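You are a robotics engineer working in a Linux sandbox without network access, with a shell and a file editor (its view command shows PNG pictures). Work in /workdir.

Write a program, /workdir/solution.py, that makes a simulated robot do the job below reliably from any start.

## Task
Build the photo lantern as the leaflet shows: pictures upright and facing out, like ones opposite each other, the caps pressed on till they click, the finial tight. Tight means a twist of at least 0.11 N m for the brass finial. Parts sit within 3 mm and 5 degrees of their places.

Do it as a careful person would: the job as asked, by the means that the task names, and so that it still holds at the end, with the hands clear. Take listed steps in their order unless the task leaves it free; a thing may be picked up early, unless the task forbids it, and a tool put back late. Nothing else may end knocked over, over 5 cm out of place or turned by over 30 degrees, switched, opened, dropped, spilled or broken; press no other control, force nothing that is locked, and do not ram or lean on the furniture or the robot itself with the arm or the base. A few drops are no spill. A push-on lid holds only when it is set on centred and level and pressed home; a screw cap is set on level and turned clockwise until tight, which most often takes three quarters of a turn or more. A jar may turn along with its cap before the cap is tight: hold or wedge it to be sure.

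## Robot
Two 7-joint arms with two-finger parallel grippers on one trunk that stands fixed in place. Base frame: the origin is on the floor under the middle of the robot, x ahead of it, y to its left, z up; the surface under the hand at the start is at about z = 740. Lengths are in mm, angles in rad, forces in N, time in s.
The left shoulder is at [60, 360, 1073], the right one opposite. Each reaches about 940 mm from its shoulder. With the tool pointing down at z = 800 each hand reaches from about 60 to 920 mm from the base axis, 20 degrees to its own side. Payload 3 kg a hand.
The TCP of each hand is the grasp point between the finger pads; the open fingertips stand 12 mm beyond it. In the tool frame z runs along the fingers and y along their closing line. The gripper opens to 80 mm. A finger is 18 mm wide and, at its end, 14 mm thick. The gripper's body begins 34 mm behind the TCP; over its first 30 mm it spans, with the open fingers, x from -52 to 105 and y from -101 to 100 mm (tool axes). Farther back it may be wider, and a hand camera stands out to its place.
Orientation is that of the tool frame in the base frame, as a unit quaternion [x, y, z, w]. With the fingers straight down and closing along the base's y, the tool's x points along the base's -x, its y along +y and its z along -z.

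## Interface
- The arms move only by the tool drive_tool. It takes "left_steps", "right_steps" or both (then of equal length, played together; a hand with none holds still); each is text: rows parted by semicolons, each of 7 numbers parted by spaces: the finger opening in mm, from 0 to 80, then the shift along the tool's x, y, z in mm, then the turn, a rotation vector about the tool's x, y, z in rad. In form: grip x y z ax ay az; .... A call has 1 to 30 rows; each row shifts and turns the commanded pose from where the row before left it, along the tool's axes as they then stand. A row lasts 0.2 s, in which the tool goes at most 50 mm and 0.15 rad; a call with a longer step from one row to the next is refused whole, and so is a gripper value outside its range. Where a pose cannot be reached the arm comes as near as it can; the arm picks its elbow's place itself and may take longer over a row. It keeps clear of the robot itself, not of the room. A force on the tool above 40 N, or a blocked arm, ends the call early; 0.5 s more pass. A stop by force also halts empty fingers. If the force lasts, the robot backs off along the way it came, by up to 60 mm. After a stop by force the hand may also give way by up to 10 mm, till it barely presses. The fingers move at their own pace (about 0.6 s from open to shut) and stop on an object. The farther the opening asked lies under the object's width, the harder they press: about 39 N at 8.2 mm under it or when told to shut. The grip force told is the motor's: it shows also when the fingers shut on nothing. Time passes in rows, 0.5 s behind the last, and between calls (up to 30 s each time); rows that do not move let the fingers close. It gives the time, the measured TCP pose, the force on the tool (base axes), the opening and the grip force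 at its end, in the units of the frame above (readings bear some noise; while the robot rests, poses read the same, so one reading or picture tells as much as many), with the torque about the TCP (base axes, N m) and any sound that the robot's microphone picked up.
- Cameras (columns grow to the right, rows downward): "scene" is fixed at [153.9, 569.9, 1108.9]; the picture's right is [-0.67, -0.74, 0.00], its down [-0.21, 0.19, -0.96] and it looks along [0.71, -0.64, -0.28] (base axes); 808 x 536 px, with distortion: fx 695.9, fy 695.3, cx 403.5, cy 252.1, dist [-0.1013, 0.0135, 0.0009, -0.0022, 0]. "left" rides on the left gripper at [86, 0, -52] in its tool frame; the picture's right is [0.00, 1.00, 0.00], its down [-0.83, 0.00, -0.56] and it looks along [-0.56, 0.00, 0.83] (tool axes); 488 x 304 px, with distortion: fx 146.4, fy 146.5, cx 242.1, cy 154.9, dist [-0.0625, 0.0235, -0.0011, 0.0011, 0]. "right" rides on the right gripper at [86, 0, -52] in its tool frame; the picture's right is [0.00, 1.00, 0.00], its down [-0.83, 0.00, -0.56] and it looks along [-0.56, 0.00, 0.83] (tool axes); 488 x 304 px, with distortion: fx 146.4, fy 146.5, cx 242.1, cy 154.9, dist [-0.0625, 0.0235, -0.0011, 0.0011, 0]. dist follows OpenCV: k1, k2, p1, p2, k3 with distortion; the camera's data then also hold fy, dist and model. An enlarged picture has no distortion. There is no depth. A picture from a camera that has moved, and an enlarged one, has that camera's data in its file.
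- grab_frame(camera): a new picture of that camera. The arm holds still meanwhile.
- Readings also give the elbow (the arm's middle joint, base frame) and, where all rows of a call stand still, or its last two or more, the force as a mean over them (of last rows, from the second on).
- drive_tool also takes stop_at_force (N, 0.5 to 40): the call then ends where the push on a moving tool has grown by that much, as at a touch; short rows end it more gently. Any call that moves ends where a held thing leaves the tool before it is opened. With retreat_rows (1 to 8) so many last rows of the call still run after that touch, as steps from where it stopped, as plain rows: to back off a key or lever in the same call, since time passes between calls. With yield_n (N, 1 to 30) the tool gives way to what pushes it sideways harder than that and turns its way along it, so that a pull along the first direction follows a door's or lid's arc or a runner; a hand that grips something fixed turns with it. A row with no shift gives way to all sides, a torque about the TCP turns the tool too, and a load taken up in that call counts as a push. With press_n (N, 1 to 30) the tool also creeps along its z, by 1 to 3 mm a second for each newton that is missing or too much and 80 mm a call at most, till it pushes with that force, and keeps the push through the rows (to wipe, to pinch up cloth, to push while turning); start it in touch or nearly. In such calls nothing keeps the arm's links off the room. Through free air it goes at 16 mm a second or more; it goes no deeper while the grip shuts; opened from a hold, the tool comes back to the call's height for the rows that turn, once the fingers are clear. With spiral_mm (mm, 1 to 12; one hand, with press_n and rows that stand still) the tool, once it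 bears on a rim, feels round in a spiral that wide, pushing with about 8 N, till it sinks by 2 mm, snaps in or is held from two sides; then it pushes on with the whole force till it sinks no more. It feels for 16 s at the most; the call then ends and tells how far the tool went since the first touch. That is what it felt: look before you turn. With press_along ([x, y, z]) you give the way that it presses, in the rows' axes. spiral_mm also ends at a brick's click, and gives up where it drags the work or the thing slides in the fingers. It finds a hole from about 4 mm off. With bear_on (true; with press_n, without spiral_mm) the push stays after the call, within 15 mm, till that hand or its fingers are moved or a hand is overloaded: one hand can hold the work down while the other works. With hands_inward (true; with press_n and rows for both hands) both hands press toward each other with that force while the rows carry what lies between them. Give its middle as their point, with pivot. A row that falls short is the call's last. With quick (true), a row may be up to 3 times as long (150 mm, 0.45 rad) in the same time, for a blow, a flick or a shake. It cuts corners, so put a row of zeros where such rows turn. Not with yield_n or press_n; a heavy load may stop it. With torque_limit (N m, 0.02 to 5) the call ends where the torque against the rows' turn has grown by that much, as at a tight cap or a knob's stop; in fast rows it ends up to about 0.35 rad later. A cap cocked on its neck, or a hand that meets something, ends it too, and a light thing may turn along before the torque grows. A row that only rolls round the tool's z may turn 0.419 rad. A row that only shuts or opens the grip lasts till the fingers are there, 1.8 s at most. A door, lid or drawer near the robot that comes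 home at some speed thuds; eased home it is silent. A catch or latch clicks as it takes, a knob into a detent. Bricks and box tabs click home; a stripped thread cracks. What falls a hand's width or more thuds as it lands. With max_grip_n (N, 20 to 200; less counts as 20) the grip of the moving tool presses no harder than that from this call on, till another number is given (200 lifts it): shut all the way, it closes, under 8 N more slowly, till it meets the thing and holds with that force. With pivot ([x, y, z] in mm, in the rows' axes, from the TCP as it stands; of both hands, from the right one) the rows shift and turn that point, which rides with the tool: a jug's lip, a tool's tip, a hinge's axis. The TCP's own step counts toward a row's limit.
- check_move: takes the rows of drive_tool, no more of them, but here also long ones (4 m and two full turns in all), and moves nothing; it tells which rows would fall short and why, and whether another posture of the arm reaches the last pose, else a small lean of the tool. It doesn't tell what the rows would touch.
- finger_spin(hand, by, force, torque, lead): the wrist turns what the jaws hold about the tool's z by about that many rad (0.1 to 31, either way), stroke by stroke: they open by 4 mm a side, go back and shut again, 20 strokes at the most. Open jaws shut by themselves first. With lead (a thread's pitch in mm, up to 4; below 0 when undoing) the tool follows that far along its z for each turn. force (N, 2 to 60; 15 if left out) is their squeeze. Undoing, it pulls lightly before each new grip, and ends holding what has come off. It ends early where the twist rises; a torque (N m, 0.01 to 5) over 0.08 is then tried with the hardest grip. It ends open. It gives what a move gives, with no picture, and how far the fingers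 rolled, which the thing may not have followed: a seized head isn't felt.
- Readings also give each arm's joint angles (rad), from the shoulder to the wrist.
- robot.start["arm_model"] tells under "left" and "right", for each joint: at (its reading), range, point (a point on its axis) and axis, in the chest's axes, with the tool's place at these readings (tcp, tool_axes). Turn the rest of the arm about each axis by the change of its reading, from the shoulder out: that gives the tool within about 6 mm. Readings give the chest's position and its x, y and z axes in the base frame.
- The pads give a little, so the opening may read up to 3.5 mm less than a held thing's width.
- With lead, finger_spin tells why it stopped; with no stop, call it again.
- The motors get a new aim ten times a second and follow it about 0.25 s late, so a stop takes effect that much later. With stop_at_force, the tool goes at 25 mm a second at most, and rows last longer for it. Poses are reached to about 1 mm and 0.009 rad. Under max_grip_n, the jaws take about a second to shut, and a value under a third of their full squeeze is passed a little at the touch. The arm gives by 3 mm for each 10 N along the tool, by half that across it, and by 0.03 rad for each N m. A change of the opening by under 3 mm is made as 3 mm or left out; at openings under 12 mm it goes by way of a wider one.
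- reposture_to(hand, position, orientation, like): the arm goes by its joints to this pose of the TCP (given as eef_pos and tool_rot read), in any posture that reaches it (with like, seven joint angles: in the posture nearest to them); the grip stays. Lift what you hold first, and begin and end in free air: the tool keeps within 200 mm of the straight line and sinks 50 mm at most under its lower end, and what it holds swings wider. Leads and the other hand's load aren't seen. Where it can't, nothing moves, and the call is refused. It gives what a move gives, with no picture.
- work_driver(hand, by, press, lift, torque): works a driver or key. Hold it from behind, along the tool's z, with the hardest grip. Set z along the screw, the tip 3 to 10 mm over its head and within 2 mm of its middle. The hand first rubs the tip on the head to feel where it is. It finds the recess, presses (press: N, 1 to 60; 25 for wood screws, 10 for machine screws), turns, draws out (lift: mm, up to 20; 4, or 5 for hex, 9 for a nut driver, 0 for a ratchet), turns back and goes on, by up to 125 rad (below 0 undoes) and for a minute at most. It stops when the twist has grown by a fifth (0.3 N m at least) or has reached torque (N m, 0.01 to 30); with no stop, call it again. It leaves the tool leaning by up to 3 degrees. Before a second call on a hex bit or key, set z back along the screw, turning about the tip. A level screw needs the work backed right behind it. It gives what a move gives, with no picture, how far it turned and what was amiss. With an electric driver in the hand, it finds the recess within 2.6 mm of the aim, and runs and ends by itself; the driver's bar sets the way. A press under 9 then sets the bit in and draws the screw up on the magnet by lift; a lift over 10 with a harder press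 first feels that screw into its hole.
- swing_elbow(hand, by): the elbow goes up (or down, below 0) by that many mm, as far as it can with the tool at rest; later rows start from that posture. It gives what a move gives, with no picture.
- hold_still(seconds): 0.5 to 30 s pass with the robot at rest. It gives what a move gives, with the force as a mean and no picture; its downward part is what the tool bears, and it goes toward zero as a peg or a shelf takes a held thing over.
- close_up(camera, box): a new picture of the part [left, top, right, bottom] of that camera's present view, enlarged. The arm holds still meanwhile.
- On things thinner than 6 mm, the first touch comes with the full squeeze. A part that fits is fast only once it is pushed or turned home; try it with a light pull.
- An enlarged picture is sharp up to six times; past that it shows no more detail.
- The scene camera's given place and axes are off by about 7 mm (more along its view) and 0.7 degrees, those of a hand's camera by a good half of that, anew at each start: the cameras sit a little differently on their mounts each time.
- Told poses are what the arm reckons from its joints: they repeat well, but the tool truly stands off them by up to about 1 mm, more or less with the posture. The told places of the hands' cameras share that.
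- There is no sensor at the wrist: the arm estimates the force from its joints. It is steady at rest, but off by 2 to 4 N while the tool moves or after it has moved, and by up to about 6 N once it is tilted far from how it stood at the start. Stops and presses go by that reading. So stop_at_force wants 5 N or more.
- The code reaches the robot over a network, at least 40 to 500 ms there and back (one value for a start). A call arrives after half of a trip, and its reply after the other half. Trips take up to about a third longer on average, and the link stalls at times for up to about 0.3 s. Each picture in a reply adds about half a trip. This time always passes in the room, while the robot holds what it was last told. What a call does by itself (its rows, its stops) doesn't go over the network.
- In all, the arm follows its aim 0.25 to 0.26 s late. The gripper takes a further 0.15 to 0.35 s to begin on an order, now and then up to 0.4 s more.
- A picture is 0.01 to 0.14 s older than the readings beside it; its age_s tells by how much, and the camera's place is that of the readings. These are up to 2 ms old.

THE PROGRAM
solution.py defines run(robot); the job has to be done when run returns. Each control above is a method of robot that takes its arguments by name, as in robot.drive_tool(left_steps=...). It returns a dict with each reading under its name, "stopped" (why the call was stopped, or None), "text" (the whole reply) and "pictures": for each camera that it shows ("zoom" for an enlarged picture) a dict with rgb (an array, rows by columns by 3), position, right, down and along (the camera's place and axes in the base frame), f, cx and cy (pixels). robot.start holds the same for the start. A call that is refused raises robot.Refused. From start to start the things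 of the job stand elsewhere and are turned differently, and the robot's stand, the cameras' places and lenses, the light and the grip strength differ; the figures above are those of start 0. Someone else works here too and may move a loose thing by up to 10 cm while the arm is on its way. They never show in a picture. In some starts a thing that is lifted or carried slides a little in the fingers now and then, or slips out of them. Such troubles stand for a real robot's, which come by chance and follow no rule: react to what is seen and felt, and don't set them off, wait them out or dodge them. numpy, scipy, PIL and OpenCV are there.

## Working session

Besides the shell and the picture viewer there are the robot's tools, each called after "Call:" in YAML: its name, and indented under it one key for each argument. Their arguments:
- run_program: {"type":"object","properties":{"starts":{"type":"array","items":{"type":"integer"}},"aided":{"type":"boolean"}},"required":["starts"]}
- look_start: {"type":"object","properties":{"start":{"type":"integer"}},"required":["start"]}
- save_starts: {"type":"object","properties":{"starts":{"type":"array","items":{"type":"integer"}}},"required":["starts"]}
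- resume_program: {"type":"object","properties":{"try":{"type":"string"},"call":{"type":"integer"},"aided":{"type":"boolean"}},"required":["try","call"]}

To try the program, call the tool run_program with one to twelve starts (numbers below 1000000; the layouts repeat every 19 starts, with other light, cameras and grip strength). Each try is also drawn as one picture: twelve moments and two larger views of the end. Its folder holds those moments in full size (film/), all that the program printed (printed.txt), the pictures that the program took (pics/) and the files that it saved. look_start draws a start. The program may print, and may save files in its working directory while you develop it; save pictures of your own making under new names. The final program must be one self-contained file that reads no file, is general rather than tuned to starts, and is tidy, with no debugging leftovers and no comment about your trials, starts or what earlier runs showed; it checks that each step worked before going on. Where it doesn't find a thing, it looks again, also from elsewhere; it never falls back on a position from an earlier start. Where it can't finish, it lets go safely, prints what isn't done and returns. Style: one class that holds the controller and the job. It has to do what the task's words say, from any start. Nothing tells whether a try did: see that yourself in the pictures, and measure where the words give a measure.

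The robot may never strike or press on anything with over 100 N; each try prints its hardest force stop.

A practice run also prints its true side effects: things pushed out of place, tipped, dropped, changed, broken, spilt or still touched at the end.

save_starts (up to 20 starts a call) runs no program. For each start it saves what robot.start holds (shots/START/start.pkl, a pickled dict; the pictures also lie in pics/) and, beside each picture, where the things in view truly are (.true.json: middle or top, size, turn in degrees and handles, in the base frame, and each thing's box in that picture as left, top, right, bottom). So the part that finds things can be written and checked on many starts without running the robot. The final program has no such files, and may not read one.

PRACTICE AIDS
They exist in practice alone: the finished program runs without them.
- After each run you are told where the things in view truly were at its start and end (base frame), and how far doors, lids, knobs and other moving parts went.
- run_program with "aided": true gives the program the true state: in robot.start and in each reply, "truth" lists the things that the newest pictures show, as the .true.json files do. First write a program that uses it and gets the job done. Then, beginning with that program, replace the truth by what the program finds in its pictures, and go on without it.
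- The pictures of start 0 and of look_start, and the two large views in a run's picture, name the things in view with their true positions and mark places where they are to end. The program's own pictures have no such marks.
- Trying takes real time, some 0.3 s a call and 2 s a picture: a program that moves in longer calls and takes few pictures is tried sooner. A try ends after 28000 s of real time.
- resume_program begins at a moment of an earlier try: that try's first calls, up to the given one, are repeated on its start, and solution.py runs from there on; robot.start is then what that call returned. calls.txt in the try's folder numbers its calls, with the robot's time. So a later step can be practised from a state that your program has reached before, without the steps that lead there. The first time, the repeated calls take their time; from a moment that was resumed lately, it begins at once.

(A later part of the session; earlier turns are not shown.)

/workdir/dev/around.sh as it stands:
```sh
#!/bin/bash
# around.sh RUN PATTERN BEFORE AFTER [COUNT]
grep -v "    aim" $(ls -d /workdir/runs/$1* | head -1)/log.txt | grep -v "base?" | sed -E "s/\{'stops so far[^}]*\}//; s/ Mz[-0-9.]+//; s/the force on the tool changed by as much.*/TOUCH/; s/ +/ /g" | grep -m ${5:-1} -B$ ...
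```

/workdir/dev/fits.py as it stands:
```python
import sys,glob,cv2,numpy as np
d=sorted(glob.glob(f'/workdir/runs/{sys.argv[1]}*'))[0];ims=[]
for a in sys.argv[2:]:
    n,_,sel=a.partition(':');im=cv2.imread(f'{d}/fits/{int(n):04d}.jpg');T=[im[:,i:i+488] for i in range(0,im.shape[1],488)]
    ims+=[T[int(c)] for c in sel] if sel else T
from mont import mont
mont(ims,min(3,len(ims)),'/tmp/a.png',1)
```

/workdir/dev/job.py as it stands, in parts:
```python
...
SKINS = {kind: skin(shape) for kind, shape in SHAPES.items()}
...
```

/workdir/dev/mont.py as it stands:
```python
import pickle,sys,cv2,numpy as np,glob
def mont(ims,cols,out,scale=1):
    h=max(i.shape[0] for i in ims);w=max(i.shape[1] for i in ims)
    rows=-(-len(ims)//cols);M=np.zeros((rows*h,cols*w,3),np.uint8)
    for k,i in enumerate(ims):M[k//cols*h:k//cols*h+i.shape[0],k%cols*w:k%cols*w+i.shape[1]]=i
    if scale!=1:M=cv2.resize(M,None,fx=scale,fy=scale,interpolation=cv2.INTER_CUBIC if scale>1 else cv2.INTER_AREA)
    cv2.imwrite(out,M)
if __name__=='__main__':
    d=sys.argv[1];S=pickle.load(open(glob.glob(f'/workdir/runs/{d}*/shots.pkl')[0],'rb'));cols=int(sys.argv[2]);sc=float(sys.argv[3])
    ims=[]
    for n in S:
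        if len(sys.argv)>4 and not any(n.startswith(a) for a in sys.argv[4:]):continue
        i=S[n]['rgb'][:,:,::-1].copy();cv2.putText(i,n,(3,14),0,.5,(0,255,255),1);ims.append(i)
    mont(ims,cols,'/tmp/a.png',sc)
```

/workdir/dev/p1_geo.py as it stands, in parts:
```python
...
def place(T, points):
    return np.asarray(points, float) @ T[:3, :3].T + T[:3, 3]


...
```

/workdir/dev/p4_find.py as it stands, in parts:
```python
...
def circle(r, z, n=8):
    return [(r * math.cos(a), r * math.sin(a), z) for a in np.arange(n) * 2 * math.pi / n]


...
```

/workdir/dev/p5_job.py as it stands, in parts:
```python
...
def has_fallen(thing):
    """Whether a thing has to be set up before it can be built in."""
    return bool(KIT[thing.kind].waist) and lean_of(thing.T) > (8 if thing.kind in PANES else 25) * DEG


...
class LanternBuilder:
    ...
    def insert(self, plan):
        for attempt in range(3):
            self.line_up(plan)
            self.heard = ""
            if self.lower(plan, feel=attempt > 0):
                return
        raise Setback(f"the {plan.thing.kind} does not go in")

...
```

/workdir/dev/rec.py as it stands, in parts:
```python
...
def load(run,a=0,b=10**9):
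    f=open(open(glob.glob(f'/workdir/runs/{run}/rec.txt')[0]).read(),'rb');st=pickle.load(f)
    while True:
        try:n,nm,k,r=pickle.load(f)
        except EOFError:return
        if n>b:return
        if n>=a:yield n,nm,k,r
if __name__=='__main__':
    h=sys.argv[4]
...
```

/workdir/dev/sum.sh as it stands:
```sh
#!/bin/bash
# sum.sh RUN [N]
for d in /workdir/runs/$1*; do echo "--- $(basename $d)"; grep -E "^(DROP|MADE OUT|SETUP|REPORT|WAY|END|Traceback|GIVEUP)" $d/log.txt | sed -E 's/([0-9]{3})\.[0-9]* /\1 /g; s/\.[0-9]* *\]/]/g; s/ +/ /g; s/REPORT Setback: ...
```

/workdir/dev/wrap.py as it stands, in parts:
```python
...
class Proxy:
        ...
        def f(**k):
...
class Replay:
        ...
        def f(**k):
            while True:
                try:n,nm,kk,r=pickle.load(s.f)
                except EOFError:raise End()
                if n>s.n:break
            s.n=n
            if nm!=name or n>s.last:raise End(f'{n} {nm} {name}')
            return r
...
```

```bash
cd /workdir/dev; ./sum.sh 043_start124 80 | cut -c1-140; ./sum.sh 043_start127 80 | cut -c1-140 | tail -32
```

```text
--- 043_start124
DROP post 3 of 10
the post has slipped out. #171
SAW post at [ 902 -182 749] #213 post [ 895 -182 756] lean 80 head -156 sup 0.62 fit33
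SETUP post right cost 54.0 yaw 204 tilt -30 at [ 895 -182 756] > yaw 180 tilt -30 at [640 140 757] lean 80 None
SAW post at [639 140 756] #352 post [641 139 749 ] lean 90 head 180 sup 0.79 fit58
SETUP post right cost 8.0 yaw -0 tilt 30 at [615 139 756] > yaw 90 tilt -60 at [ 740 -360 812] lean 0 None
SAW post at [ 740 -366 785 ] #375 post [ 740 -367 786] lean 0 head 157 sup 0.77 fit60
DROP dog 23 of 45
the dog has slipped out. #427
SAW dog at [800 204 771] #477 dog [783 206 763] lean 90 head 85 sup 0.84 fit71
SETUP none dog
WAY base [-12.5 -21.65 0]
SAW dog at [783 206 763] #561 dog [783 206 763] lean 90 head -95 sup 0.85 fit81
SETUP none dog
no grip reaches the dog. #561
SAW dog at [783 206 763] #589 dog [783 206 763] lean 91 head -95 sup 0.83 fit82
SETUP none dog
no grip reaches the dog. #589
SAW dog at [783 206 763] #617 dog [783 206 763] lean 90 head -95 sup 0.84 fit83
SETUP none dog
no grip reaches the dog. #617
SAW dog at [783 206 763] #643 dog [783 206 763] lean 91 head -95 sup 0.85 fit84
SETUP none dog
no grip reaches the dog. #643
GIVEUP dog
DROP hills 13 of 23
the hills has slipped out. #726
SAW hills at [664 140 741] #770 hills [663 141 741] lean 90 head -161 sup 0.84 fit98
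SETUP hills left cost 40.5 yaw -161 tilt -5 at [663 141 754] > yaw -120 tilt -5 at [620 280 754] lean 90 None
SAW hills at [620 279 741] #793 hills [620 281 741] lean 90 head -120 sup 0.87 fit100
SETUP hills left cost 6.2 yaw -120 tilt -50 at [612 266 756] > yaw -0 tilt 40 at [811 308 808] lean 90 rack
the hills is not in the fingers as it should be. #868
the hills had to be set down. #891
SAW hills at [620 280 741] #917 hills [620 279 741] lean 90 head -120 sup 0.82 fit113
SETUP hills left cost 6.2 yaw -120 tilt -50 at [611 264 756] > yaw 0 tilt 40 at [808 302 807] lean 90 rack
SAW hills at [822 303 791] #976 hills [823 303 791] lean 0 head 146 sup 0.82 fit120
DROP cap 5 of 8
the cap has slipped out. #1145
the cap is not in the lantern. #1167
SAW cap at [614 -64.8 747] #1191 cap [615 -67.31 747] lean 87 head -69 sup 0.72 fit156
the cap is not where it was. #1198
SAW cap at [615 -67.31 747] #1225 cap [615 -67.43 747] lean 87 head -69 sup 0.72 fit160
SAW cap at [645 145 747] #1236 cap [645 145 747] lean 0 head 107 sup 0.75 fit160
SETUP cap right cost 47.7 yaw 21 tilt 20 at [615 -67.34 755] > yaw -60 tilt 20 at [ 720 -360 755] lean 87 None
SAW cap at [ 720 -359 747] #1295 cap [ 720 -359 747 ] lean 87 head -150 sup 0.70 fit168
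SETUP cap right cost 33.1 yaw 30 tilt -15 at [ 719 -360 754] > yaw 60 tilt -10 at [ 720 -360 755] lean 92 None
SAW cap at [ 721 -358 747] #1313 cap [ 722 -358 747] lean 86 head -121 sup 0.72 fit170
SETUP cap right cost 32.7 yaw 59 tilt -10 at [ 721 -359 754] > yaw 60 tilt -5 at [ 720 -360 754] lean 91 None
SAW cap at [ 721 -357 748] #1333 cap [ 722 -357 747] lean 86 head -121 sup 0.74 fit172
SETUP cap right cost 32.4 yaw 59 tilt -10 at [ 721 -358 754] > yaw 60 tilt -5 at [ 720 -360 754] lean 91 None
SAW cap at [ 720 -358 748] #1351 cap [ 721 -358 747] lean 86 head -120 sup 0.74 fit174
SETUP cap right cost 32.6 yaw 60 tilt -10 at [ 720 -359 754 ] > yaw 60 tilt -5 at [ 720 -360 754] lean 91 None
SAW cap at [ 721 -358 747] #1369 cap [ 721 -357 747 ] lean 86 head -122 sup 0.72 fit176
SETUP cap right cost 32.5 yaw 58 tilt -10 at [ 721 -358 754] > yaw 60 tilt -5 at [ 720 -360 754] lean 91 None
SAW cap at [ 720 -358 747] #1387 cap [ 721 -357 747] lean 86 head -121 sup 0.74 fit178
SETUP cap right cost 32.7 yaw 59 tilt -10 at [ 720 -359 753] > yaw 60 tilt -5 at [ 720 -360 754] lean 91 None
SAW cap at [ 720 -358 748] #1405 cap [ 720 -358 747] lean 86 head -121 sup 0.73 fit180
SETUP cap right cost 32.4 yaw 59 tilt -10 at [ 720 -359 754] > yaw 60 tilt -5 at [ 720 -360 754] lean 91 None
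SAW cap at [ 720 -358 747] #1423 cap [ 721 -357 747] lean 86 head -121 sup 0.73 fit182
no cap stands ready to be taken. #1423
SAW cap at [ 721 -357 747] #1448 cap [ 721 -357 747] lean 86 head -121 sup 0.73 fit183
SETUP cap right cost 32.6 yaw 59 tilt -10 at [ 720 -359 754] > yaw 60 tilt -5 at [ 720 -360 754] lean 91 None
SAW cap at [ 720 -357 747] #1468 cap [ 721 -357 747] lean 85 head -120 sup 0.73 fit185
SETUP cap right cost 32.1 yaw 60 tilt -10 at [ 720 -358 754] > yaw 60 tilt -5 at [ 720 -360 754] lean 90 None
SAW cap at [ 721 -358 748 ] #1486 cap [ 722 -358 747] lean 86 head -121 sup 0.73 fit187
SETUP cap right cost 32.5 yaw 59 tilt -10 at [ 721 -359 754] > yaw 60 tilt -5 at [ 720 -360 754] lean 91 None
SAW cap at [ 721 -358 748] #1504 cap [ 722 -357 747] lean 86 head -122 sup 0.73 fit189
SETUP cap right cost 32.3 yaw 58 tilt -10 at [ 721 -359 754] > yaw 60 tilt -5 at [ 720 -360 754] lean 91 None
SAW cap at [ 720 -358 747] #1522 cap [ 721 -357 747] lean 86 head -121 sup 0.74 fit191
SETUP cap right cost 32.6 yaw 59 tilt -10 at [ 720 -358 753] > yaw 60 tilt -5 at [ 720 -360 754] lean 91 None
SAW cap at [ 721 -357 747 ] #1540 cap [ 721 -357 747] lean 86 head -122 sup 0.73 fit193
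SETUP cap right cost 32.6 yaw 58 tilt -10 at [ 721 -358 753] > yaw 60 tilt -5 at [ 720 -360 754] lean 91 None
SAW cap at [ 721 -358 747 ] #1558 cap [ 722 -357 747] lean 86 head -122 sup 0.72 fit195
SETUP cap right cost 32.5 yaw 58 tilt -10 at [ 721 -359 754] > yaw 60 tilt -5 at [ 720 -360 754] lean 91 None
SAW cap at [ 720 -358 747 ] #1576 cap [ 721 -357 747] lean 86 head -121 sup 0.72 fit197
SETUP cap right cost 32.3 yaw 59 tilt -10 at [ 720 -359 754] > yaw 60 tilt -5 at [ 720 -360 754] lean 91 None
SAW cap at [ 720 -358 747] #1594 cap [ 722 -357 747 ] lean 86 head -122 sup 0.72 fit199
no cap stands ready to be taken. #1594
SAW cap at [ 722 -357 747 ] #1618 cap [ 722 -357 747] lean 86 head -121 sup 0.70 fit200
SETUP cap right cost 32.4 yaw 59 tilt -10 at [ 721 -358 754] > yaw 60 tilt -5 at [ 720 -360 754] lean 91 None
the dog is not where it was. #808
SAW dog at [888 301 745] #836 dog [888 301 745] lean 96 head -2 sup 0.78 fit109
SETUP dog left cost 38.3 yaw -2 tilt 19 at [889 301 760] > yaw -105 tilt 25 at [620 280 756] lean 90 None
the dog is not where it was. #840
GIVEUP dog
SAW hills at [900 342 771] #886 None
SAW hills at [918 372 741] #895 None
SAW hills at [846 342 782] #923 hills [828 301 791] lean 2 head -162 sup 0.72 fit113
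DROP hills 21 of 33
the hills has slipped out. #934
SAW hills at [782 90. 741] #980 hills [766 97.18 757] lean 83 head -79 sup 0.84 fit117
SETUP hills left cost 38.6 yaw -80 tilt 7 at [764 115 767] > yaw -105 tilt 0 at [624 356 753] lean 90 None
the hand does not get down to the hills. #1042
SAW hills at [766 96.82 757] #1070 hills [769 97.74 757] lean 83 head -80 sup 0.83 fit128
SETUP hills left cost 37.7 yaw -80 tilt 17 at [770 99.63 771] > yaw -105 tilt 10 at [620 340 755] lean 90 None
SAW hills at [620 340 744] #1093 hills [620 340 741] lean 90 head -105 sup 0.75 fit130
SETUP hills left cost 6.2 yaw -105 tilt -50 at [615 323 756] > yaw 1 tilt 40 at [812 303 807] lean 90 rack
SAW hills at [828 303 791] #1143 hills [828 303 791] lean 0 head 54 sup 0.77 fit135
SAW roof at [ 719 -110 766 ] #1416 roof [ 719 -110 766] lean 0 head 114 sup 0.70 fit179
DROP finial 8 of 11
the finial has slipped out. #1459
the finial is not in the lantern. #1484
SAW finial at [ 635 -136 753] #1505 finial [ 633 -142 750 ] lean 117 head -106 sup 0.70 fit193
SETUP finial right cost 17.2 yaw 74 tilt 30 at [ 634 -138 756] > yaw -60 tilt -55 at [ 660 -220 755] lean 32 None
the finial has slipped out. #1515
SAW finial at [ 637 -175 937] #1542 finial [ 634 -172 752] lean 96 head -156 sup 0.76 fit196
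SETUP finial left cost 11.5 yaw -156 tilt -55 at [ 638 -170 756] > yaw -90 tilt 30 at [660 220 755] lean 11 None
SAW finial at [660 216 759] #1563 finial [660 217 753] lean 2 head 143 sup 0.71 fit198
the finial is not fast. #1618
GIVEUP finial
REPORT The lantern is built. #1619
END real 2921 cpu 436
```

```bash
cd /workdir; ls pics start0/pics | head -20; ls runs/00[1-3]*/ | head -30
```

```text
pics:

start0/pics:
000_left.json
000_left.png
000_right.json
000_right.png
000_scene.json
000_scene.png
runs/002_start0/:
calls.txt
film.png
printed.txt
solution.py

runs/003_start0/:
calls.txt
film.png
printed.txt
solution.py
```

View /workdir/start0/pics/000_scene.png

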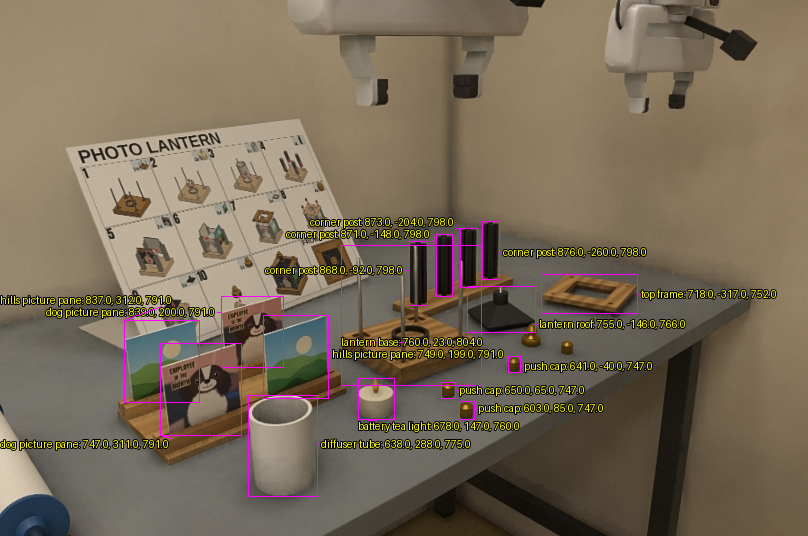

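```bash
cd /workdir/dev; cat /tmp/t4.py; cat lk.py; ls ../runs/043_start124/*.pkl | xargs -n1 basename | tr '\n' ' '
```

```text
import sys;sys.path.insert(0,'/workdir/dev')
from wrap import *
class L:
    n=0
    def log(s,*a):print('   ',*a,flush=True)
seen=[]
for f in sorted(sum([glob.glob('/workdir/runs/'+a+'.pkl') for a in sys.argv[1:]],[])):
    b=Dev.__new__(Dev);vars(b).update(pickle.load(open(f,'rb')));b.robot=L();upgrade(b);b.failed=[]
    for t in [t for t in b.loose(*RESTS) if has_fallen(t) and KIT[t.kind].waist]:
        key=(f.split('/')[3],t.kind,middle_of(t))
        if any(k[:2]==key[:2] and math.dist(k[2],key[2])<6 for k in seen):continue
        seen.append(key)
        print(f[14:],t.kind,middle_of(t).round(),round(lean_of(t.T)/DEG),'head',round(heading_of(t.T)/DEG),'base',b.base.T[:2,3].round())
        p=b.plan_move(t);t0=time.time()
        if p.cost==math.inf:
            try:b.make_room(t)
            except job.Setback as e:print(e)
            print(f'{time.time()-t0:.0f}s')
import sys;sys.path.insert(0,'/workdir/dev')
from wrap import *
from mont import mont
class B(job.LanternBuilder):
    def __init__(s):s.hands=[]
ims=[];cols=3
for a in sys.argv[1:]:
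  for f in sorted(glob.glob(f'/workdir/runs/{a}.pkl')):
    g,at,views,things,table,*more=pickle.load(open(f,'rb'));b=B();b.things=[t for t in things if t.kind in SHAPES];b.table=table
    if isinstance(g,str):g=item(g,upright(*at[:2],table+8*(g in PANES)))
    kind=g.kind
    if more:b.greys,b.handled=more
    t0=time.time();t=(b.make_out_pane if kind in PANES else b.make_out)(g,views);cols=max(cols,len(views))
    print(f[14:-4],kind,at[:2].round(),t and f'{t.kind} {middle_of(t).round()} face {-t.T[:3,0]} lean {lean_of(t.T)/DEG:.0f} head {math.atan2(t.T[1,2],t.T[0,2])/DEG:.0f} sup {b.locate(t,views,1,.02,lean=.01,unseen=50)[1]:.2f}',f'{time.time()-t0:.0f}s',flush=True)
    ims.append([draw(v,[(b.sight(v,t,[]),t.T)] if t else [],f[14:-4]) for v in views])
ims=[i for r in ims for i in r+[r[0]*0]*(cols-len(r))]
mont(ims,cols if len(ims)<21 else 2*cols,'/tmp/a.png',.6 if len(ims)<21 else .4)
look1191.pkl look1225.pkl look1236.pkl look1295.pkl look1313.pkl look1333.pkl look1351.pkl look1369.pkl look1387.pkl look1405.pkl look1423.pkl look1448.pkl look1468.pkl look1486.pkl look1504.pkl look1522.pkl look1540.pkl look1558.pkl look1576.pkl look1594.pkl look1618.pkl look1638.pkl look1656.pkl look1674.pkl look1692.pkl look1710.pkl look1728.pkl look1746.pkl look1764.pkl look1788.pkl look1808.pkl look1826.pkl look1844.pkl look1862.pkl look1880.pkl look1898.pkl look1916.pkl look1934.pkl look213.pkl look352.pkl look375.pkl setup1274.pkl setup1295.pkl setup1313.pkl setup1333.pkl setup1351.pkl setup1369.pkl setup1387.pkl setup1405.pkl setup1448.pkl setup1468.pkl setup1486.pkl setup1504.pkl setup1522.pkl setup1540.pkl setup1558.pkl setup1576.pkl setup1618.pkl setup1638.pkl setup1656.pkl setup1674.pkl setup1692.pkl setup1710.pkl setup1728.pkl setup1746.pkl setup1788.pkl setup1808.pkl setup1826.pkl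 setup1844.pkl setup1862.pkl setup1880.pkl setup1898.pkl setup1916.pkl setup329.pkl setup352.pkl setup522.pkl setup561.pkl setup589.pkl setup617.pkl setup643.pkl setup770.pkl setup793.pkl setup917.pkl state1022.pkl state1056.pkl state1094.pkl state1135.pkl state1162.pkl state1183.pkl state120.pkl state1215.pkl state1274.pkl state1440.pkl state161.pkl state1610.pkl state1780.pkl state189.pkl state1950.pkl state1986.pkl state257.pkl state292.pkl state329.pkl state413.pkl state444.pkl state522.pkl state576.pkl state604.pkl state632.pkl state658.pkl state715.pkl state743.pkl state85.pkl state883.pkl state908.pkl 
```

```bash
cd /workdir/dev; cat > top.py <<'E'
import sys;sys.path.insert(0,'/workdir/dev')
from wrap import *
def top(things,name=''):
    im=np.full((460,860,3),255,np.uint8)
    for t in sorted(things,key=lambda t:place(t.T,SKINS[t.kind])[:,2].max()):
        c=dict(dog=(200,0,200),hills=(0,160,0),rack=(120,180,220),board=(120,180,220),base=(60,120,200),leaflet=(220,220,220),cap=(0,200,255),finial=(0,120,255)).get(t.kind,(60,60,60))
        if has_fallen(t):c=(0,0,255)
        for x,y,z in place(t.T,SKINS[t.kind]):cv2.circle(im,(int(430-y),int(1000-x)),1,c,-1)
    for y in range(-400,401,100):cv2.putText(im,str(y),(420-y,455),0,.35,(0,0,0))
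    for x in range(600,1000,100):cv2.putText(im,str(x),(0,1000-x),0,.35,(0,0,0))
    cv2.putText(im,name,(30,14),0,.5,(0,0,0));return im
if __name__=='__main__':
    ims=[top(pickle.load(open(f,'rb'))['things'],f[14:]) for a in sys.argv[1:] for f in sorted(glob.glob(f'/workdir/runs/{a}.pkl'))]
    if len(ims)%2 and len(ims)>1:ims.append(ims[0]*0)
    im=ims[0] if len(ims)==1 else np.vstack([np.hstack(ims[i:i+2]) for i in range(0,len(ims),2)])
    cv2.imwrite('/tmp/a.png',im if len(ims)==1 else cv2.resize(im,None,fx=.7,fy=.7,interpolation=cv2.INTER_AREA))
E
python3 top.py 043_start124/setup561 043_start120/setup321 043_start122/setup513 043_start122/setup1283
```

```text
Traceback (most recent call last):
  File "/workdir/dev/top.py", line 13, in <module>
    ims=[top(pickle.load(open(f,'rb'))['things'],f[14:]) for a in sys.argv[1:] for f in sorted(glob.glob(f'/workdir/runs/{a}.pkl'))]
         ~~~^^^^^^^^^^^^^^^^^^^^^^^^^^^^^^^^^^^^^^^^^^^^
  File "/workdir/dev/top.py", line 7, in top
    if has_fallen(t):c=(0,0,255)
       ~~~~~~~~~~^^^
  File "/workdir/dev/job.py", line 761, in has_fallen
    return bool(KIT[thing.kind].waist) and lean_of(thing.T) > (8 if thing.kind in PANES else 25) * DEG
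                ~~~^^^^^^^^^^^^
KeyError: 'board'
```

View /tmp/a.png

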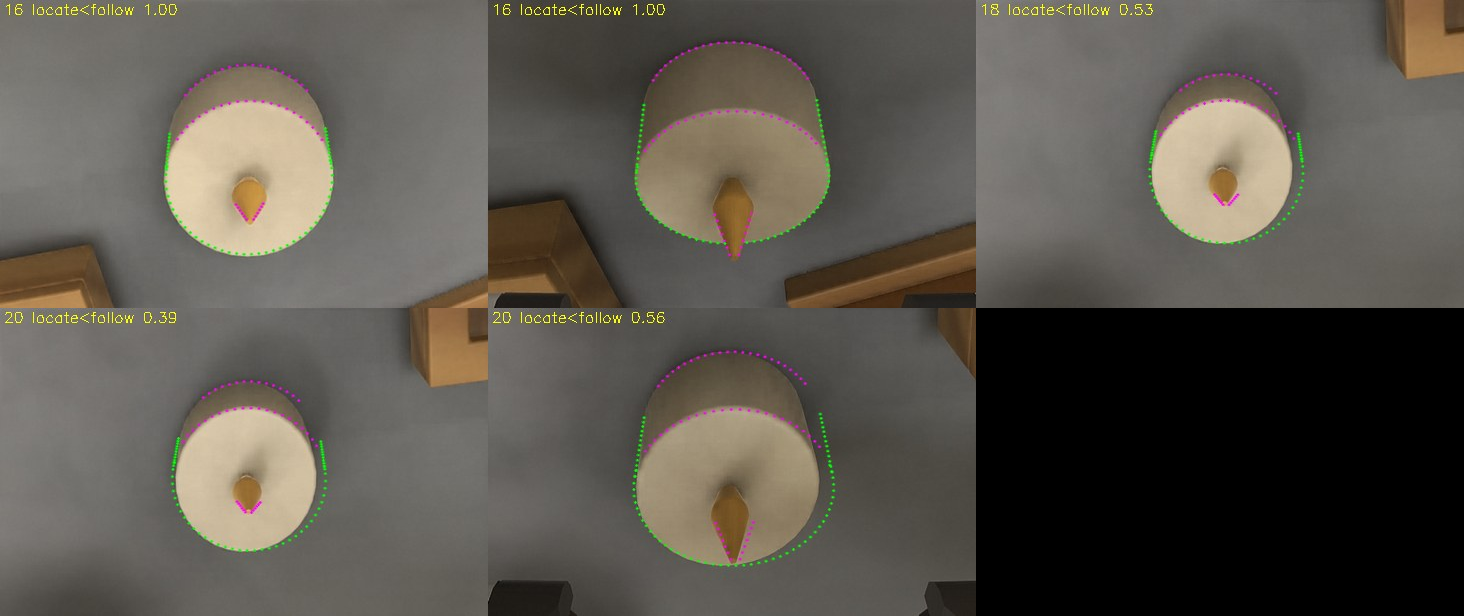

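```bash
cd /workdir/dev; sed -i 's/if has_fallen(t):c=/if t.kind in STEPS and has_fallen(t):c=/' top.py; python3 top.py 043_start124/setup561 043_start120/setup321 043_start122/setup513 043_start122/setup1283 && echo ok
```

```text
ok
```

View /tmp/a.png

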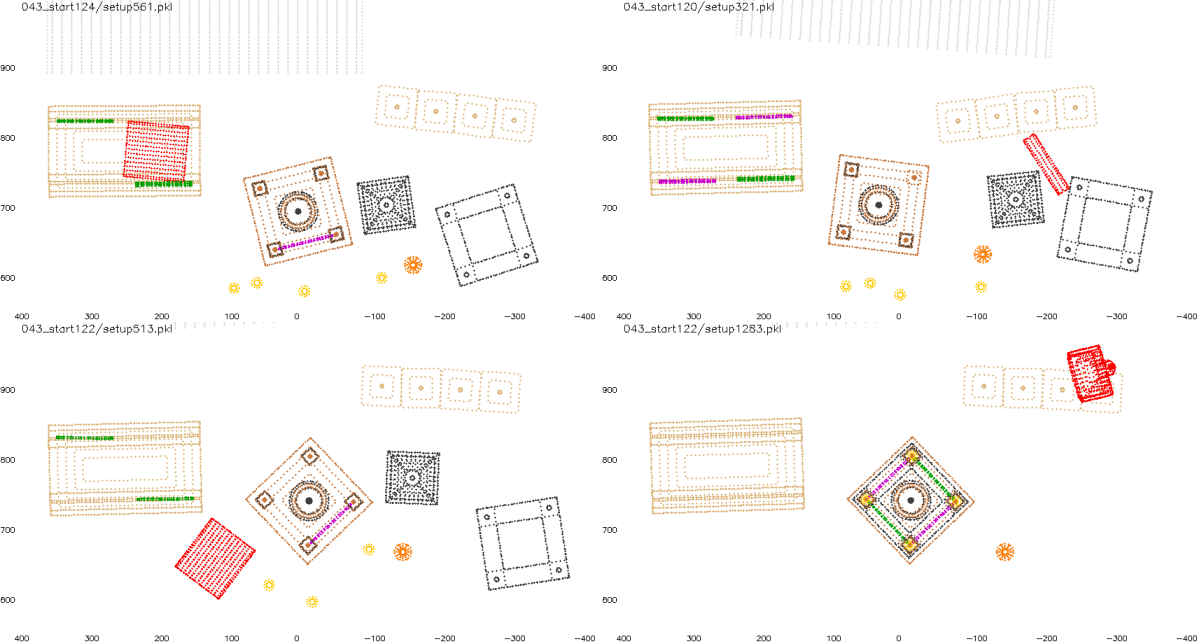

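```bash
cd /workdir/dev; W=230 ./around.sh 043_start127 "call (808|840)\$" 5 0 2 | cut -c1-200; W=230 ./around.sh 043_start124 "call 868\$" 7 0 | cut -c1-330
```

```text
#805 t1128.2 l travel<reach_for n24 p[872.9,302.8,899.9] F[0.2,-0.9,0.8] w80.0/0.0 q1.25,-0.12 
 fit106 locate<follow 0.65 l0.65/107 thing=[ 0.19 -0.16 0.03 -0. -0. 4.44]
#807 t1130.4 l reach_for<grasp n7 p[873.2,302.3,774.6] F[0.5,-1.2,0.1] w80.0/0.1 q1.15,-0.12 
 fit107 locate<follow 0.32 l0.64/107 l0.08/142 thing=[-0.02 -0.03 -0.02 -0. 0. 1.23]
 fit108 locate<follow 0.32 l0.64/107 l0.08/141 thing=[-0.02 -0.02 -0.02 -0. 0. 1.11]
REPORT Setback: the dog is not where it was. | call 808
--
#837 t1172.0 l travel<reach_for n24 p[889.8,302.0,901.1] F[0.6,-0.3,0.1] w80.0/0.0 q1.13,-0.04 
 fit110 locate<follow 0.88 l0.88/99 thing=[ 0.19 -0.09 0.08 0. 0. -0.06]
#839 t1174.2 l reach_for<grasp n7 p[890.1,302.4,773.3] F[-0.4,-1.5,0.5] w80.0/0.1 q1.00,-0.04 
 fit111 locate<follow 0.36 l0.88/99 l0.03/152 thing=[-0.05 0. 0.06 0. 0. 0.05]
 fit112 locate<follow 0.36 l0.88/99 l0.03/152 thing=[-0.05 0. 0.06 0. 0. 0.05]
REPORT Setback: the dog is not where it was. | call 840
#854 t1062.2 l lower<insert<set_up n1 p[816.6,306.5,799.2] F[-0.8,0.0,0.0] w77.8/32.5 q1.70,-0.28 
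 fit108 measure<lower 0.41 l0.15/74 l0.00/8 s0.00/8 s0.00/6 r0.25/4 r0.20/5 l0.25/260 l1.00/15 s0.00/19 s0.51/166 r0.75/77 r1.00/48 base=[ 1.47 -4.16 -1.05 -0.01 -0.08 4.47] part=[ 0.04 0.02 -0.15 -0.02 0.03 -0.04] scene=[-0.03 0.
 fit109 measure<lower 0.45 l0.42/84 l0.11/19 s0.33/21 s0.57/14 r0.75/4 r0.25/4 l0.26/261 l0.87/15 s0.00/19 s0.51/166 r0.75/77 r1.00/48 base=[ 1.59 -3.91 -1.18 -0.07 -0.16 4.19] part=[ 10.84 -0.68 -1.8 0.69 213.7 -5.6 ] scene=[-0.0
 off<lower 4.12 -7.42 7.2
#861 t1066.8 l travel<line_up n7 p[813.3,305.3,946.6] F[-0.7,0.4,0.1] w77.8/32.4 q1.84,-0.23 
 fit110 measure<line_up 0.65 l0.20/118 l0.45/40 l0.38/42 s0.13/71 s0.00/0 r0.03/30 r0.00/0 l0.00/0 l0.90/133 l1.00/94 s0.00/0 s0.92/166 r0.00/0 r0.89/57 base=[-2.83 -1.3 0.22 -0.01 0.04 -0.61] part=[ 1.09 0.02 0.55 -0.95 3.04 1.31
 fit111 measure<line_up 0.71 l0.28/143 l0.47/49 l0.51/51 s0.79/61 s0.00/0 r0.07/29 r0.00/0 l0.00/0 l0.94/133 l1.00/93 s0.00/0 s0.92/166 r0.00/0 r0.79/57 base=[-3.31 -1.44 0.96 0.04 0.09 -0.74] part=[ -2.15 -0.01 -9.21 -1.71 310.56
REPORT Setback: the hills is not in the fingers as it should be. | call 868
```

```bash
cd /workdir/dev; python3 fits.py 043_start127 106 107 111:1 && cp /tmp/a.png /tmp/b.png; python3 fits.py 043_start124 106:012 107:012 108:01 && python3 -c "
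import cv2,numpy as np
a=cv2.imread('/tmp/b.png');b=cv2.imread('/tmp/a.png');cv2.imwrite('/tmp/a.png',cv2.resize(np.vstack([a,b]),None,fx=.8,fy=.8,interpolation=cv2.INTER_AREA))"; W=260 ./around.sh 043_start124 "#854 " 12 0 | cut -c1-260
```

```text
 off<line_up 0.83 137.48 6.1
#841 t1035.7 l line_up<insert n6 p[812.8,308.8,845.6] F[-0.6,-0.4,-0.8] w77.8/32.7 q1.77,-0.30 
#842 t1037.2 l line_up<insert n1 {'stop_at_force': 9} p[812.6,308.8,827.6] F[-1.2,-1.8,-0.1] w77.8/33.0 q1.75,-0.31 
#843 t1038.0 l line_up<insert<set_up n1 p[812.6,309.0,827.5] F[-1.2,-1.7,-0.1] w77.8/32.8 q1.75,-0.31 
 fit107 measure<line_up 0.95 l0.93/117 l1.00/40 l0.99/100 s0.99/72 s0.92/51 r0.50/28 r0.38/21 l0.99/125 l1.00/16 l0.99/326 s0.99/181 s0.90/166 r0.99/82 r0.88/57 base=[-0.64 -0.03 0.38 -0.2 -0.42 0.61] part=[-0.28 0.09 -0.25 -1.53 6.06 0.4 ] scene=[ 1.55 -0.57 
 off<line_up 0.28 19.83 6.9
#851 t1040.8 l lower<insert n1 {'stop_at_force': 7} p[811.8,308.5,825.3] F[0.1,-1.0,0.4] w77.8/33.4 q1.75,-0.31 
#852 t1042.8 l lower<insert n13 {'stop_at_force': 7} p[813.2,308.4,821.9] F[0.0,-0.5,1.0] w77.8/33.0 q1.74,-0.30 stopped in row 7 (left hand): TOUCH
 off<lower 1.48 14.12 5.0
#853 t1061.4 l press<lower<insert n5 {'press_n': 9,'spiral_mm': 2.5} p[816.6,306.3,799.1] F[-0.7,-0.1,-0.1] w77.8/32.2 q1.70,-0.28 stopped in row 5 (left hand): it sank and bears again, or is held from two sides; the comm {'the left tool went since the first t
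 TEXT the left tool went since the first touch: [3.8, -2.2, -22.9] | stopped in row 5 (left hand): it sank and bears again, or is held from two sides; the commanded pose is now the measured one
 off<lower 5.52 -8.65 8.4
#854 t1062.2 l lower<insert<set_up n1 p[816.6,306.5,799.2] F[-0.8,0.0,0.0] w77.8/32.5 q1.70,-0.28 
```

View /tmp/a.png

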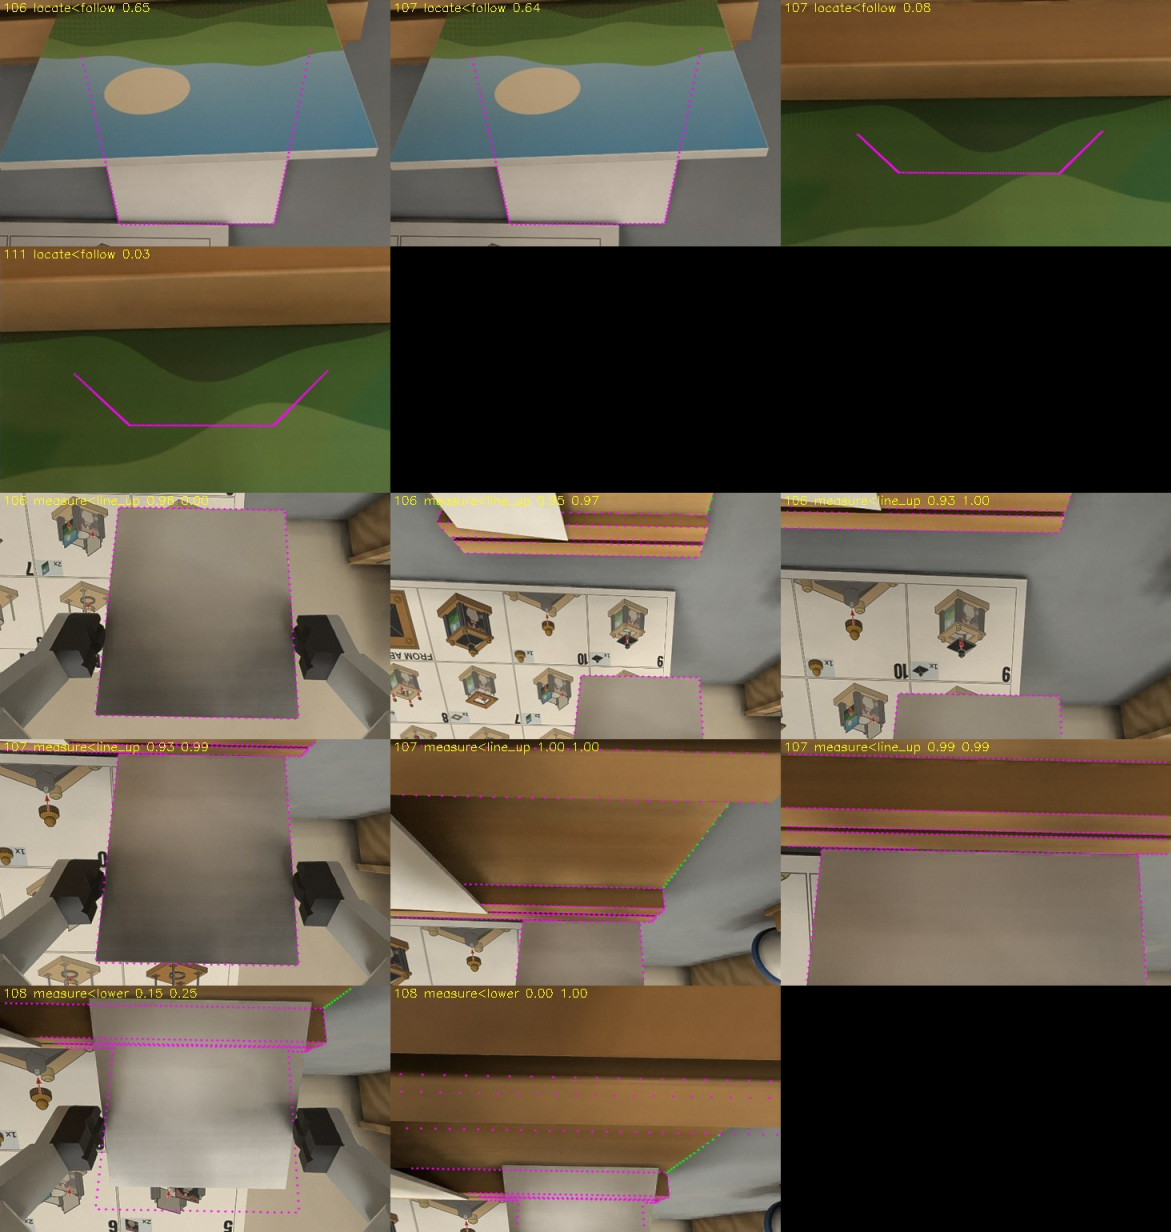

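```bash
cd /workdir/runs; for f in 04[0-3]*/log.txt 03[5-9]*/log.txt; do grep -E "^#.* (lower<insert<set_up|lower<insert n|press<lower)|^SETUP.*rack|off<lower|let_go<set_up|^REPORT" $f | awk -v f=${f%/*} '/^SETUP/{on=1;s=""} on&&/off<lower/{s=s" ("$2","$3")"} on&&/press<lower/{s=s" SPIRAL"} on&&(/let_go<set_up/||/^REPORT/){print f, s, (/^REPORT/?$0:"ok");on=0}'; done | cut -c1-200
```

```text
040_start101  (0.44,0.49) (0.32,0.18) ok
043_start120  (0.50,0.36) (0.50,0.36) ok
043_start120  (0.95,0.35) (0.47,-0.01) ok
043_start121  (0.95,0.57) (0.70,0.35) ok
043_start121  REPORT Setback: the rack is not where it was. | call 917
043_start121  REPORT Setback: the rack is not where it was. | call 990
043_start122  REPORT Setback: the fingers missed the dog. | call 677
043_start122  (0.87,0.23) (0.71,0.43) ok
043_start122  (1.01,0.29) (0.21,0.16) ok
043_start123  (1.09,0.27) (0.29,0.29) ok
043_start124  (1.31,14.37) (0.34,14.14) (1.48,14.12) SPIRAL (5.52,-8.65) (4.12,-7.42) REPORT Setback: the hills is not in the fingers as it should be. | call 868
043_start124  (0.33,0.28) (0.41,0.23) ok
043_start125  REPORT Setback: the fingers missed the hills. | call 1079
043_start125  (0.43,-1.24) (0.44,-1.07) ok
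043_start127  (1.23,6.12) (2.08,5.45) (1.09,1.31) ok
043_start127  (0.68,0.42) (0.44,0.08) ok
```

```bash
cd /workdir/dev; W=200 ./around.sh 043_start120 "call 1233\$" 22 0 | grep -v "^ fit" | cut -c1-170; grep -h -A9 "off<lower" ../runs/045_start130/log.txt | grep -E "off<(confirm|lower)|click_on|heard" | tail -32 | sed -E "s/\{'stops so far[^}]*\}//" | cut -c1-150
```

```text
 off<line_up 0.71 13.77 3.6
#1208 t1707.0 l line_up<insert n1 {'stop_at_force': 9} p[614.0,-1.4,890.3] F[1.2,-1.3,-1.3] w14.0/30.0 q1.84,-1.88 
#1209 t1707.9 l line_up<insert n1 p[613.9,-1.3,890.0] F[1.0,-1.2,-1.5] w14.0/29.9 q1.84,-1.88 
 off<line_up 0.30 12.86 3.3
#1215 t1710.9 l lower<insert n1 {'stop_at_force': 7} p[613.4,-0.6,888.2] F[0.6,0.1,-2.8] w14.0/30.1 q1.84,-1.89 
#1216 t1713.4 l lower<insert n9 {'stop_at_force': 7} p[613.2,-2.1,878.0] F[-1.5,-1.5,2.1] w14.0/29.3 q1.84,-1.90 
 off<lower 0.78 0.69 3.1
#1217 t1714.3 l lower<insert n1 p[613.3,-2.1,878.0] F[-1.2,-1.6,2.0] w14.0/30.3 q1.84,-1.90 
 off<lower 0.59 0.95 5.3
#1222 t1717.8 l set_grip<let_go<finish n2 p[613.2,-2.0,878.0] F[-0.1,-1.0,-2.2] w25.2/0.1 q1.84,-1.90 
#1223 t1719.5 l let_go<finish n5 p[613.3,-1.1,905.8] F[-0.4,0.4,-0.8] w25.2/0.0 q1.84,-1.86 
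 off<confirm 0.69 1.03 0.5
#1228 t1722.6 l set_grip<click_on<finish n2 p[613.3,-1.1,905.8] F[-0.3,0.5,-0.9] w0.0/23.0 q1.84,-1.86 
#1229 t1723.9 l click_on<finish n3 p[614.8,3.4,891.3] F[-1.1,0.2,-1.9] w0.0/23.5 q1.84,-1.89 
#1230 t1726.0 l click_on<finish n8 {'stop_at_force': 7} p[615.3,3.7,887.6] F[0.5,-0.4,-1.9] w0.0/22.6 q1.84,-1.89 stopped in row 7 (left hand): TOUCH
#1231 t1728.7 l press<click_on<finish n10 {'press_n': 29} p[616.5,4.7,885.9] F[-8.5,5.7,28.3] w0.0/22.8 q1.84,-1.91 
 TEXT stops so far: 1, the hardest at 46 N
#1232 t1730.9 l click_on<finish n21 {'stop_at_force': 7.699999999999999} p[617.8,4.9,886.6] F[-1.0,1.0,1.2] w0.0/22.9 q1.84,-1.91 stopped in row 8 (left hand): TOUCH
#1233 t1732.3 l click_on<finish n4 p[613.2,3.3,908.7] F[-0.5,0.5,-2.1] w0.0/22.9 q1.85,-1.86 
REPORT Setback: the cap is not fast. | call 1233
  off<lower 0.06 -0.38 3.0
  off<lower 0.26 -0.58 3.7
  off<confirm 0.28 -0.65 3.2
  off<lower 0.31 0.73 2.0
  off<lower 0.54 1.29 3.9
  off<confirm 0.44 1.28 0.2
#643 t588.7 l set_grip<click_on<finish n2 {'max_grip_n': 200} p[806.6,39.0,905.9] F[-2.1,0.8,-1.3] Mz-0.36 w0.0/21.6 q1.16,0.44  
#644 t589.9 l click_on<finish n3  p[804.2,39.7,893.3] F[-0.5,0.6,0.4] Mz-0.24 w0.0/21.5 q1.18,0.45  
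#645 t592.0 l click_on<finish n8 {'stop_at_force': 7} p[804.0,39.0,888.3] F[-1.7,0.0,0.6] Mz-0.32 w0.0/21.7 q1.18,0.45 stopped in row 8 (left hand): t
  off<lower 0.47 0.78 3.5
  off<lower 0.50 0.80 5.3
  off<confirm 0.27 0.97 1.5
#691 t646.3 r set_grip<click_on<finish n2 {'max_grip_n': 200} p[801.0,-49.4,905.6] F[-0.5,0.9,0.5] Mz0.19 w0.0/20.8 q1.06,-1.35  
#692 t647.4 r click_on<finish n3  p[800.6,-53.6,892.3] F[-1.3,1.4,-1.2] Mz0.1 w0.0/21.3 q1.07,-1.36  
#693 t649.5 r click_on<finish n8 {'stop_at_force': 7} p[801.0,-54.0,888.7] F[-0.8,1.6,0.7] Mz0.03 w0.0/21.3 q1.07,-1.36 stopped in row 7 (right hand):
  off<lower 0.29 0.96 4.4
  off<lower 0.26 1.34 6.6
  off<confirm 0.41 1.30 1.2
#737 t699.1 l set_grip<click_on<finish n2 {'max_grip_n': 200} p[718.0,44.8,903.0] F[-2.7,0.6,-0.5] Mz-0.4 w0.0/22.3 q1.50,-0.44  
#738 t700.3 l click_on<finish n3  p[717.0,45.8,893.1] F[-3.2,-0.1,0.5] Mz-0.26 w0.0/22.2 q1.51,-0.44  
#739 t702.5 l click_on<finish n8 {'stop_at_force': 7} p[717.1,46.0,888.2] F[-1.3,-0.6,2.0] Mz-0.27 w0.0/22.1 q1.51,-0.44 stopped in row 8 (left hand):
  off<lower 0.56 0.77 1.9
  off<lower 0.85 1.11 2.0
  off<confirm 0.81 1.01 0.8
#777 t740.6 l set_grip<click_on<finish n2 {'max_grip_n': 200} p[711.4,-45.0,903.2] F[-1.0,0.1,-0.6] Mz-0.34 w0.0/21.4 q1.13,-1.07  
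#778 t741.8 l click_on<finish n3  p[711.4,-43.8,893.2] F[-0.4,1.2,-0.2] Mz-0.21 w0.0/22.4 q1.15,-1.07  
#779 t743.9 l click_on<finish n8 {'stop_at_force': 7} p[711.6,-44.0,887.7] F[-1.3,0.2,1.2] Mz-0.39 w0.0/21.4 q1.14,-1.07 stopped in row 8 (left hand):
  off<lower 0.59 -0.02 3.3
  off<lower 0.47 -0.04 3.2
  off<confirm 0.49 0.03 2.4
  off<lower 0.51 6.23 2.3
  off<lower 0.06 6.31 2.6
```

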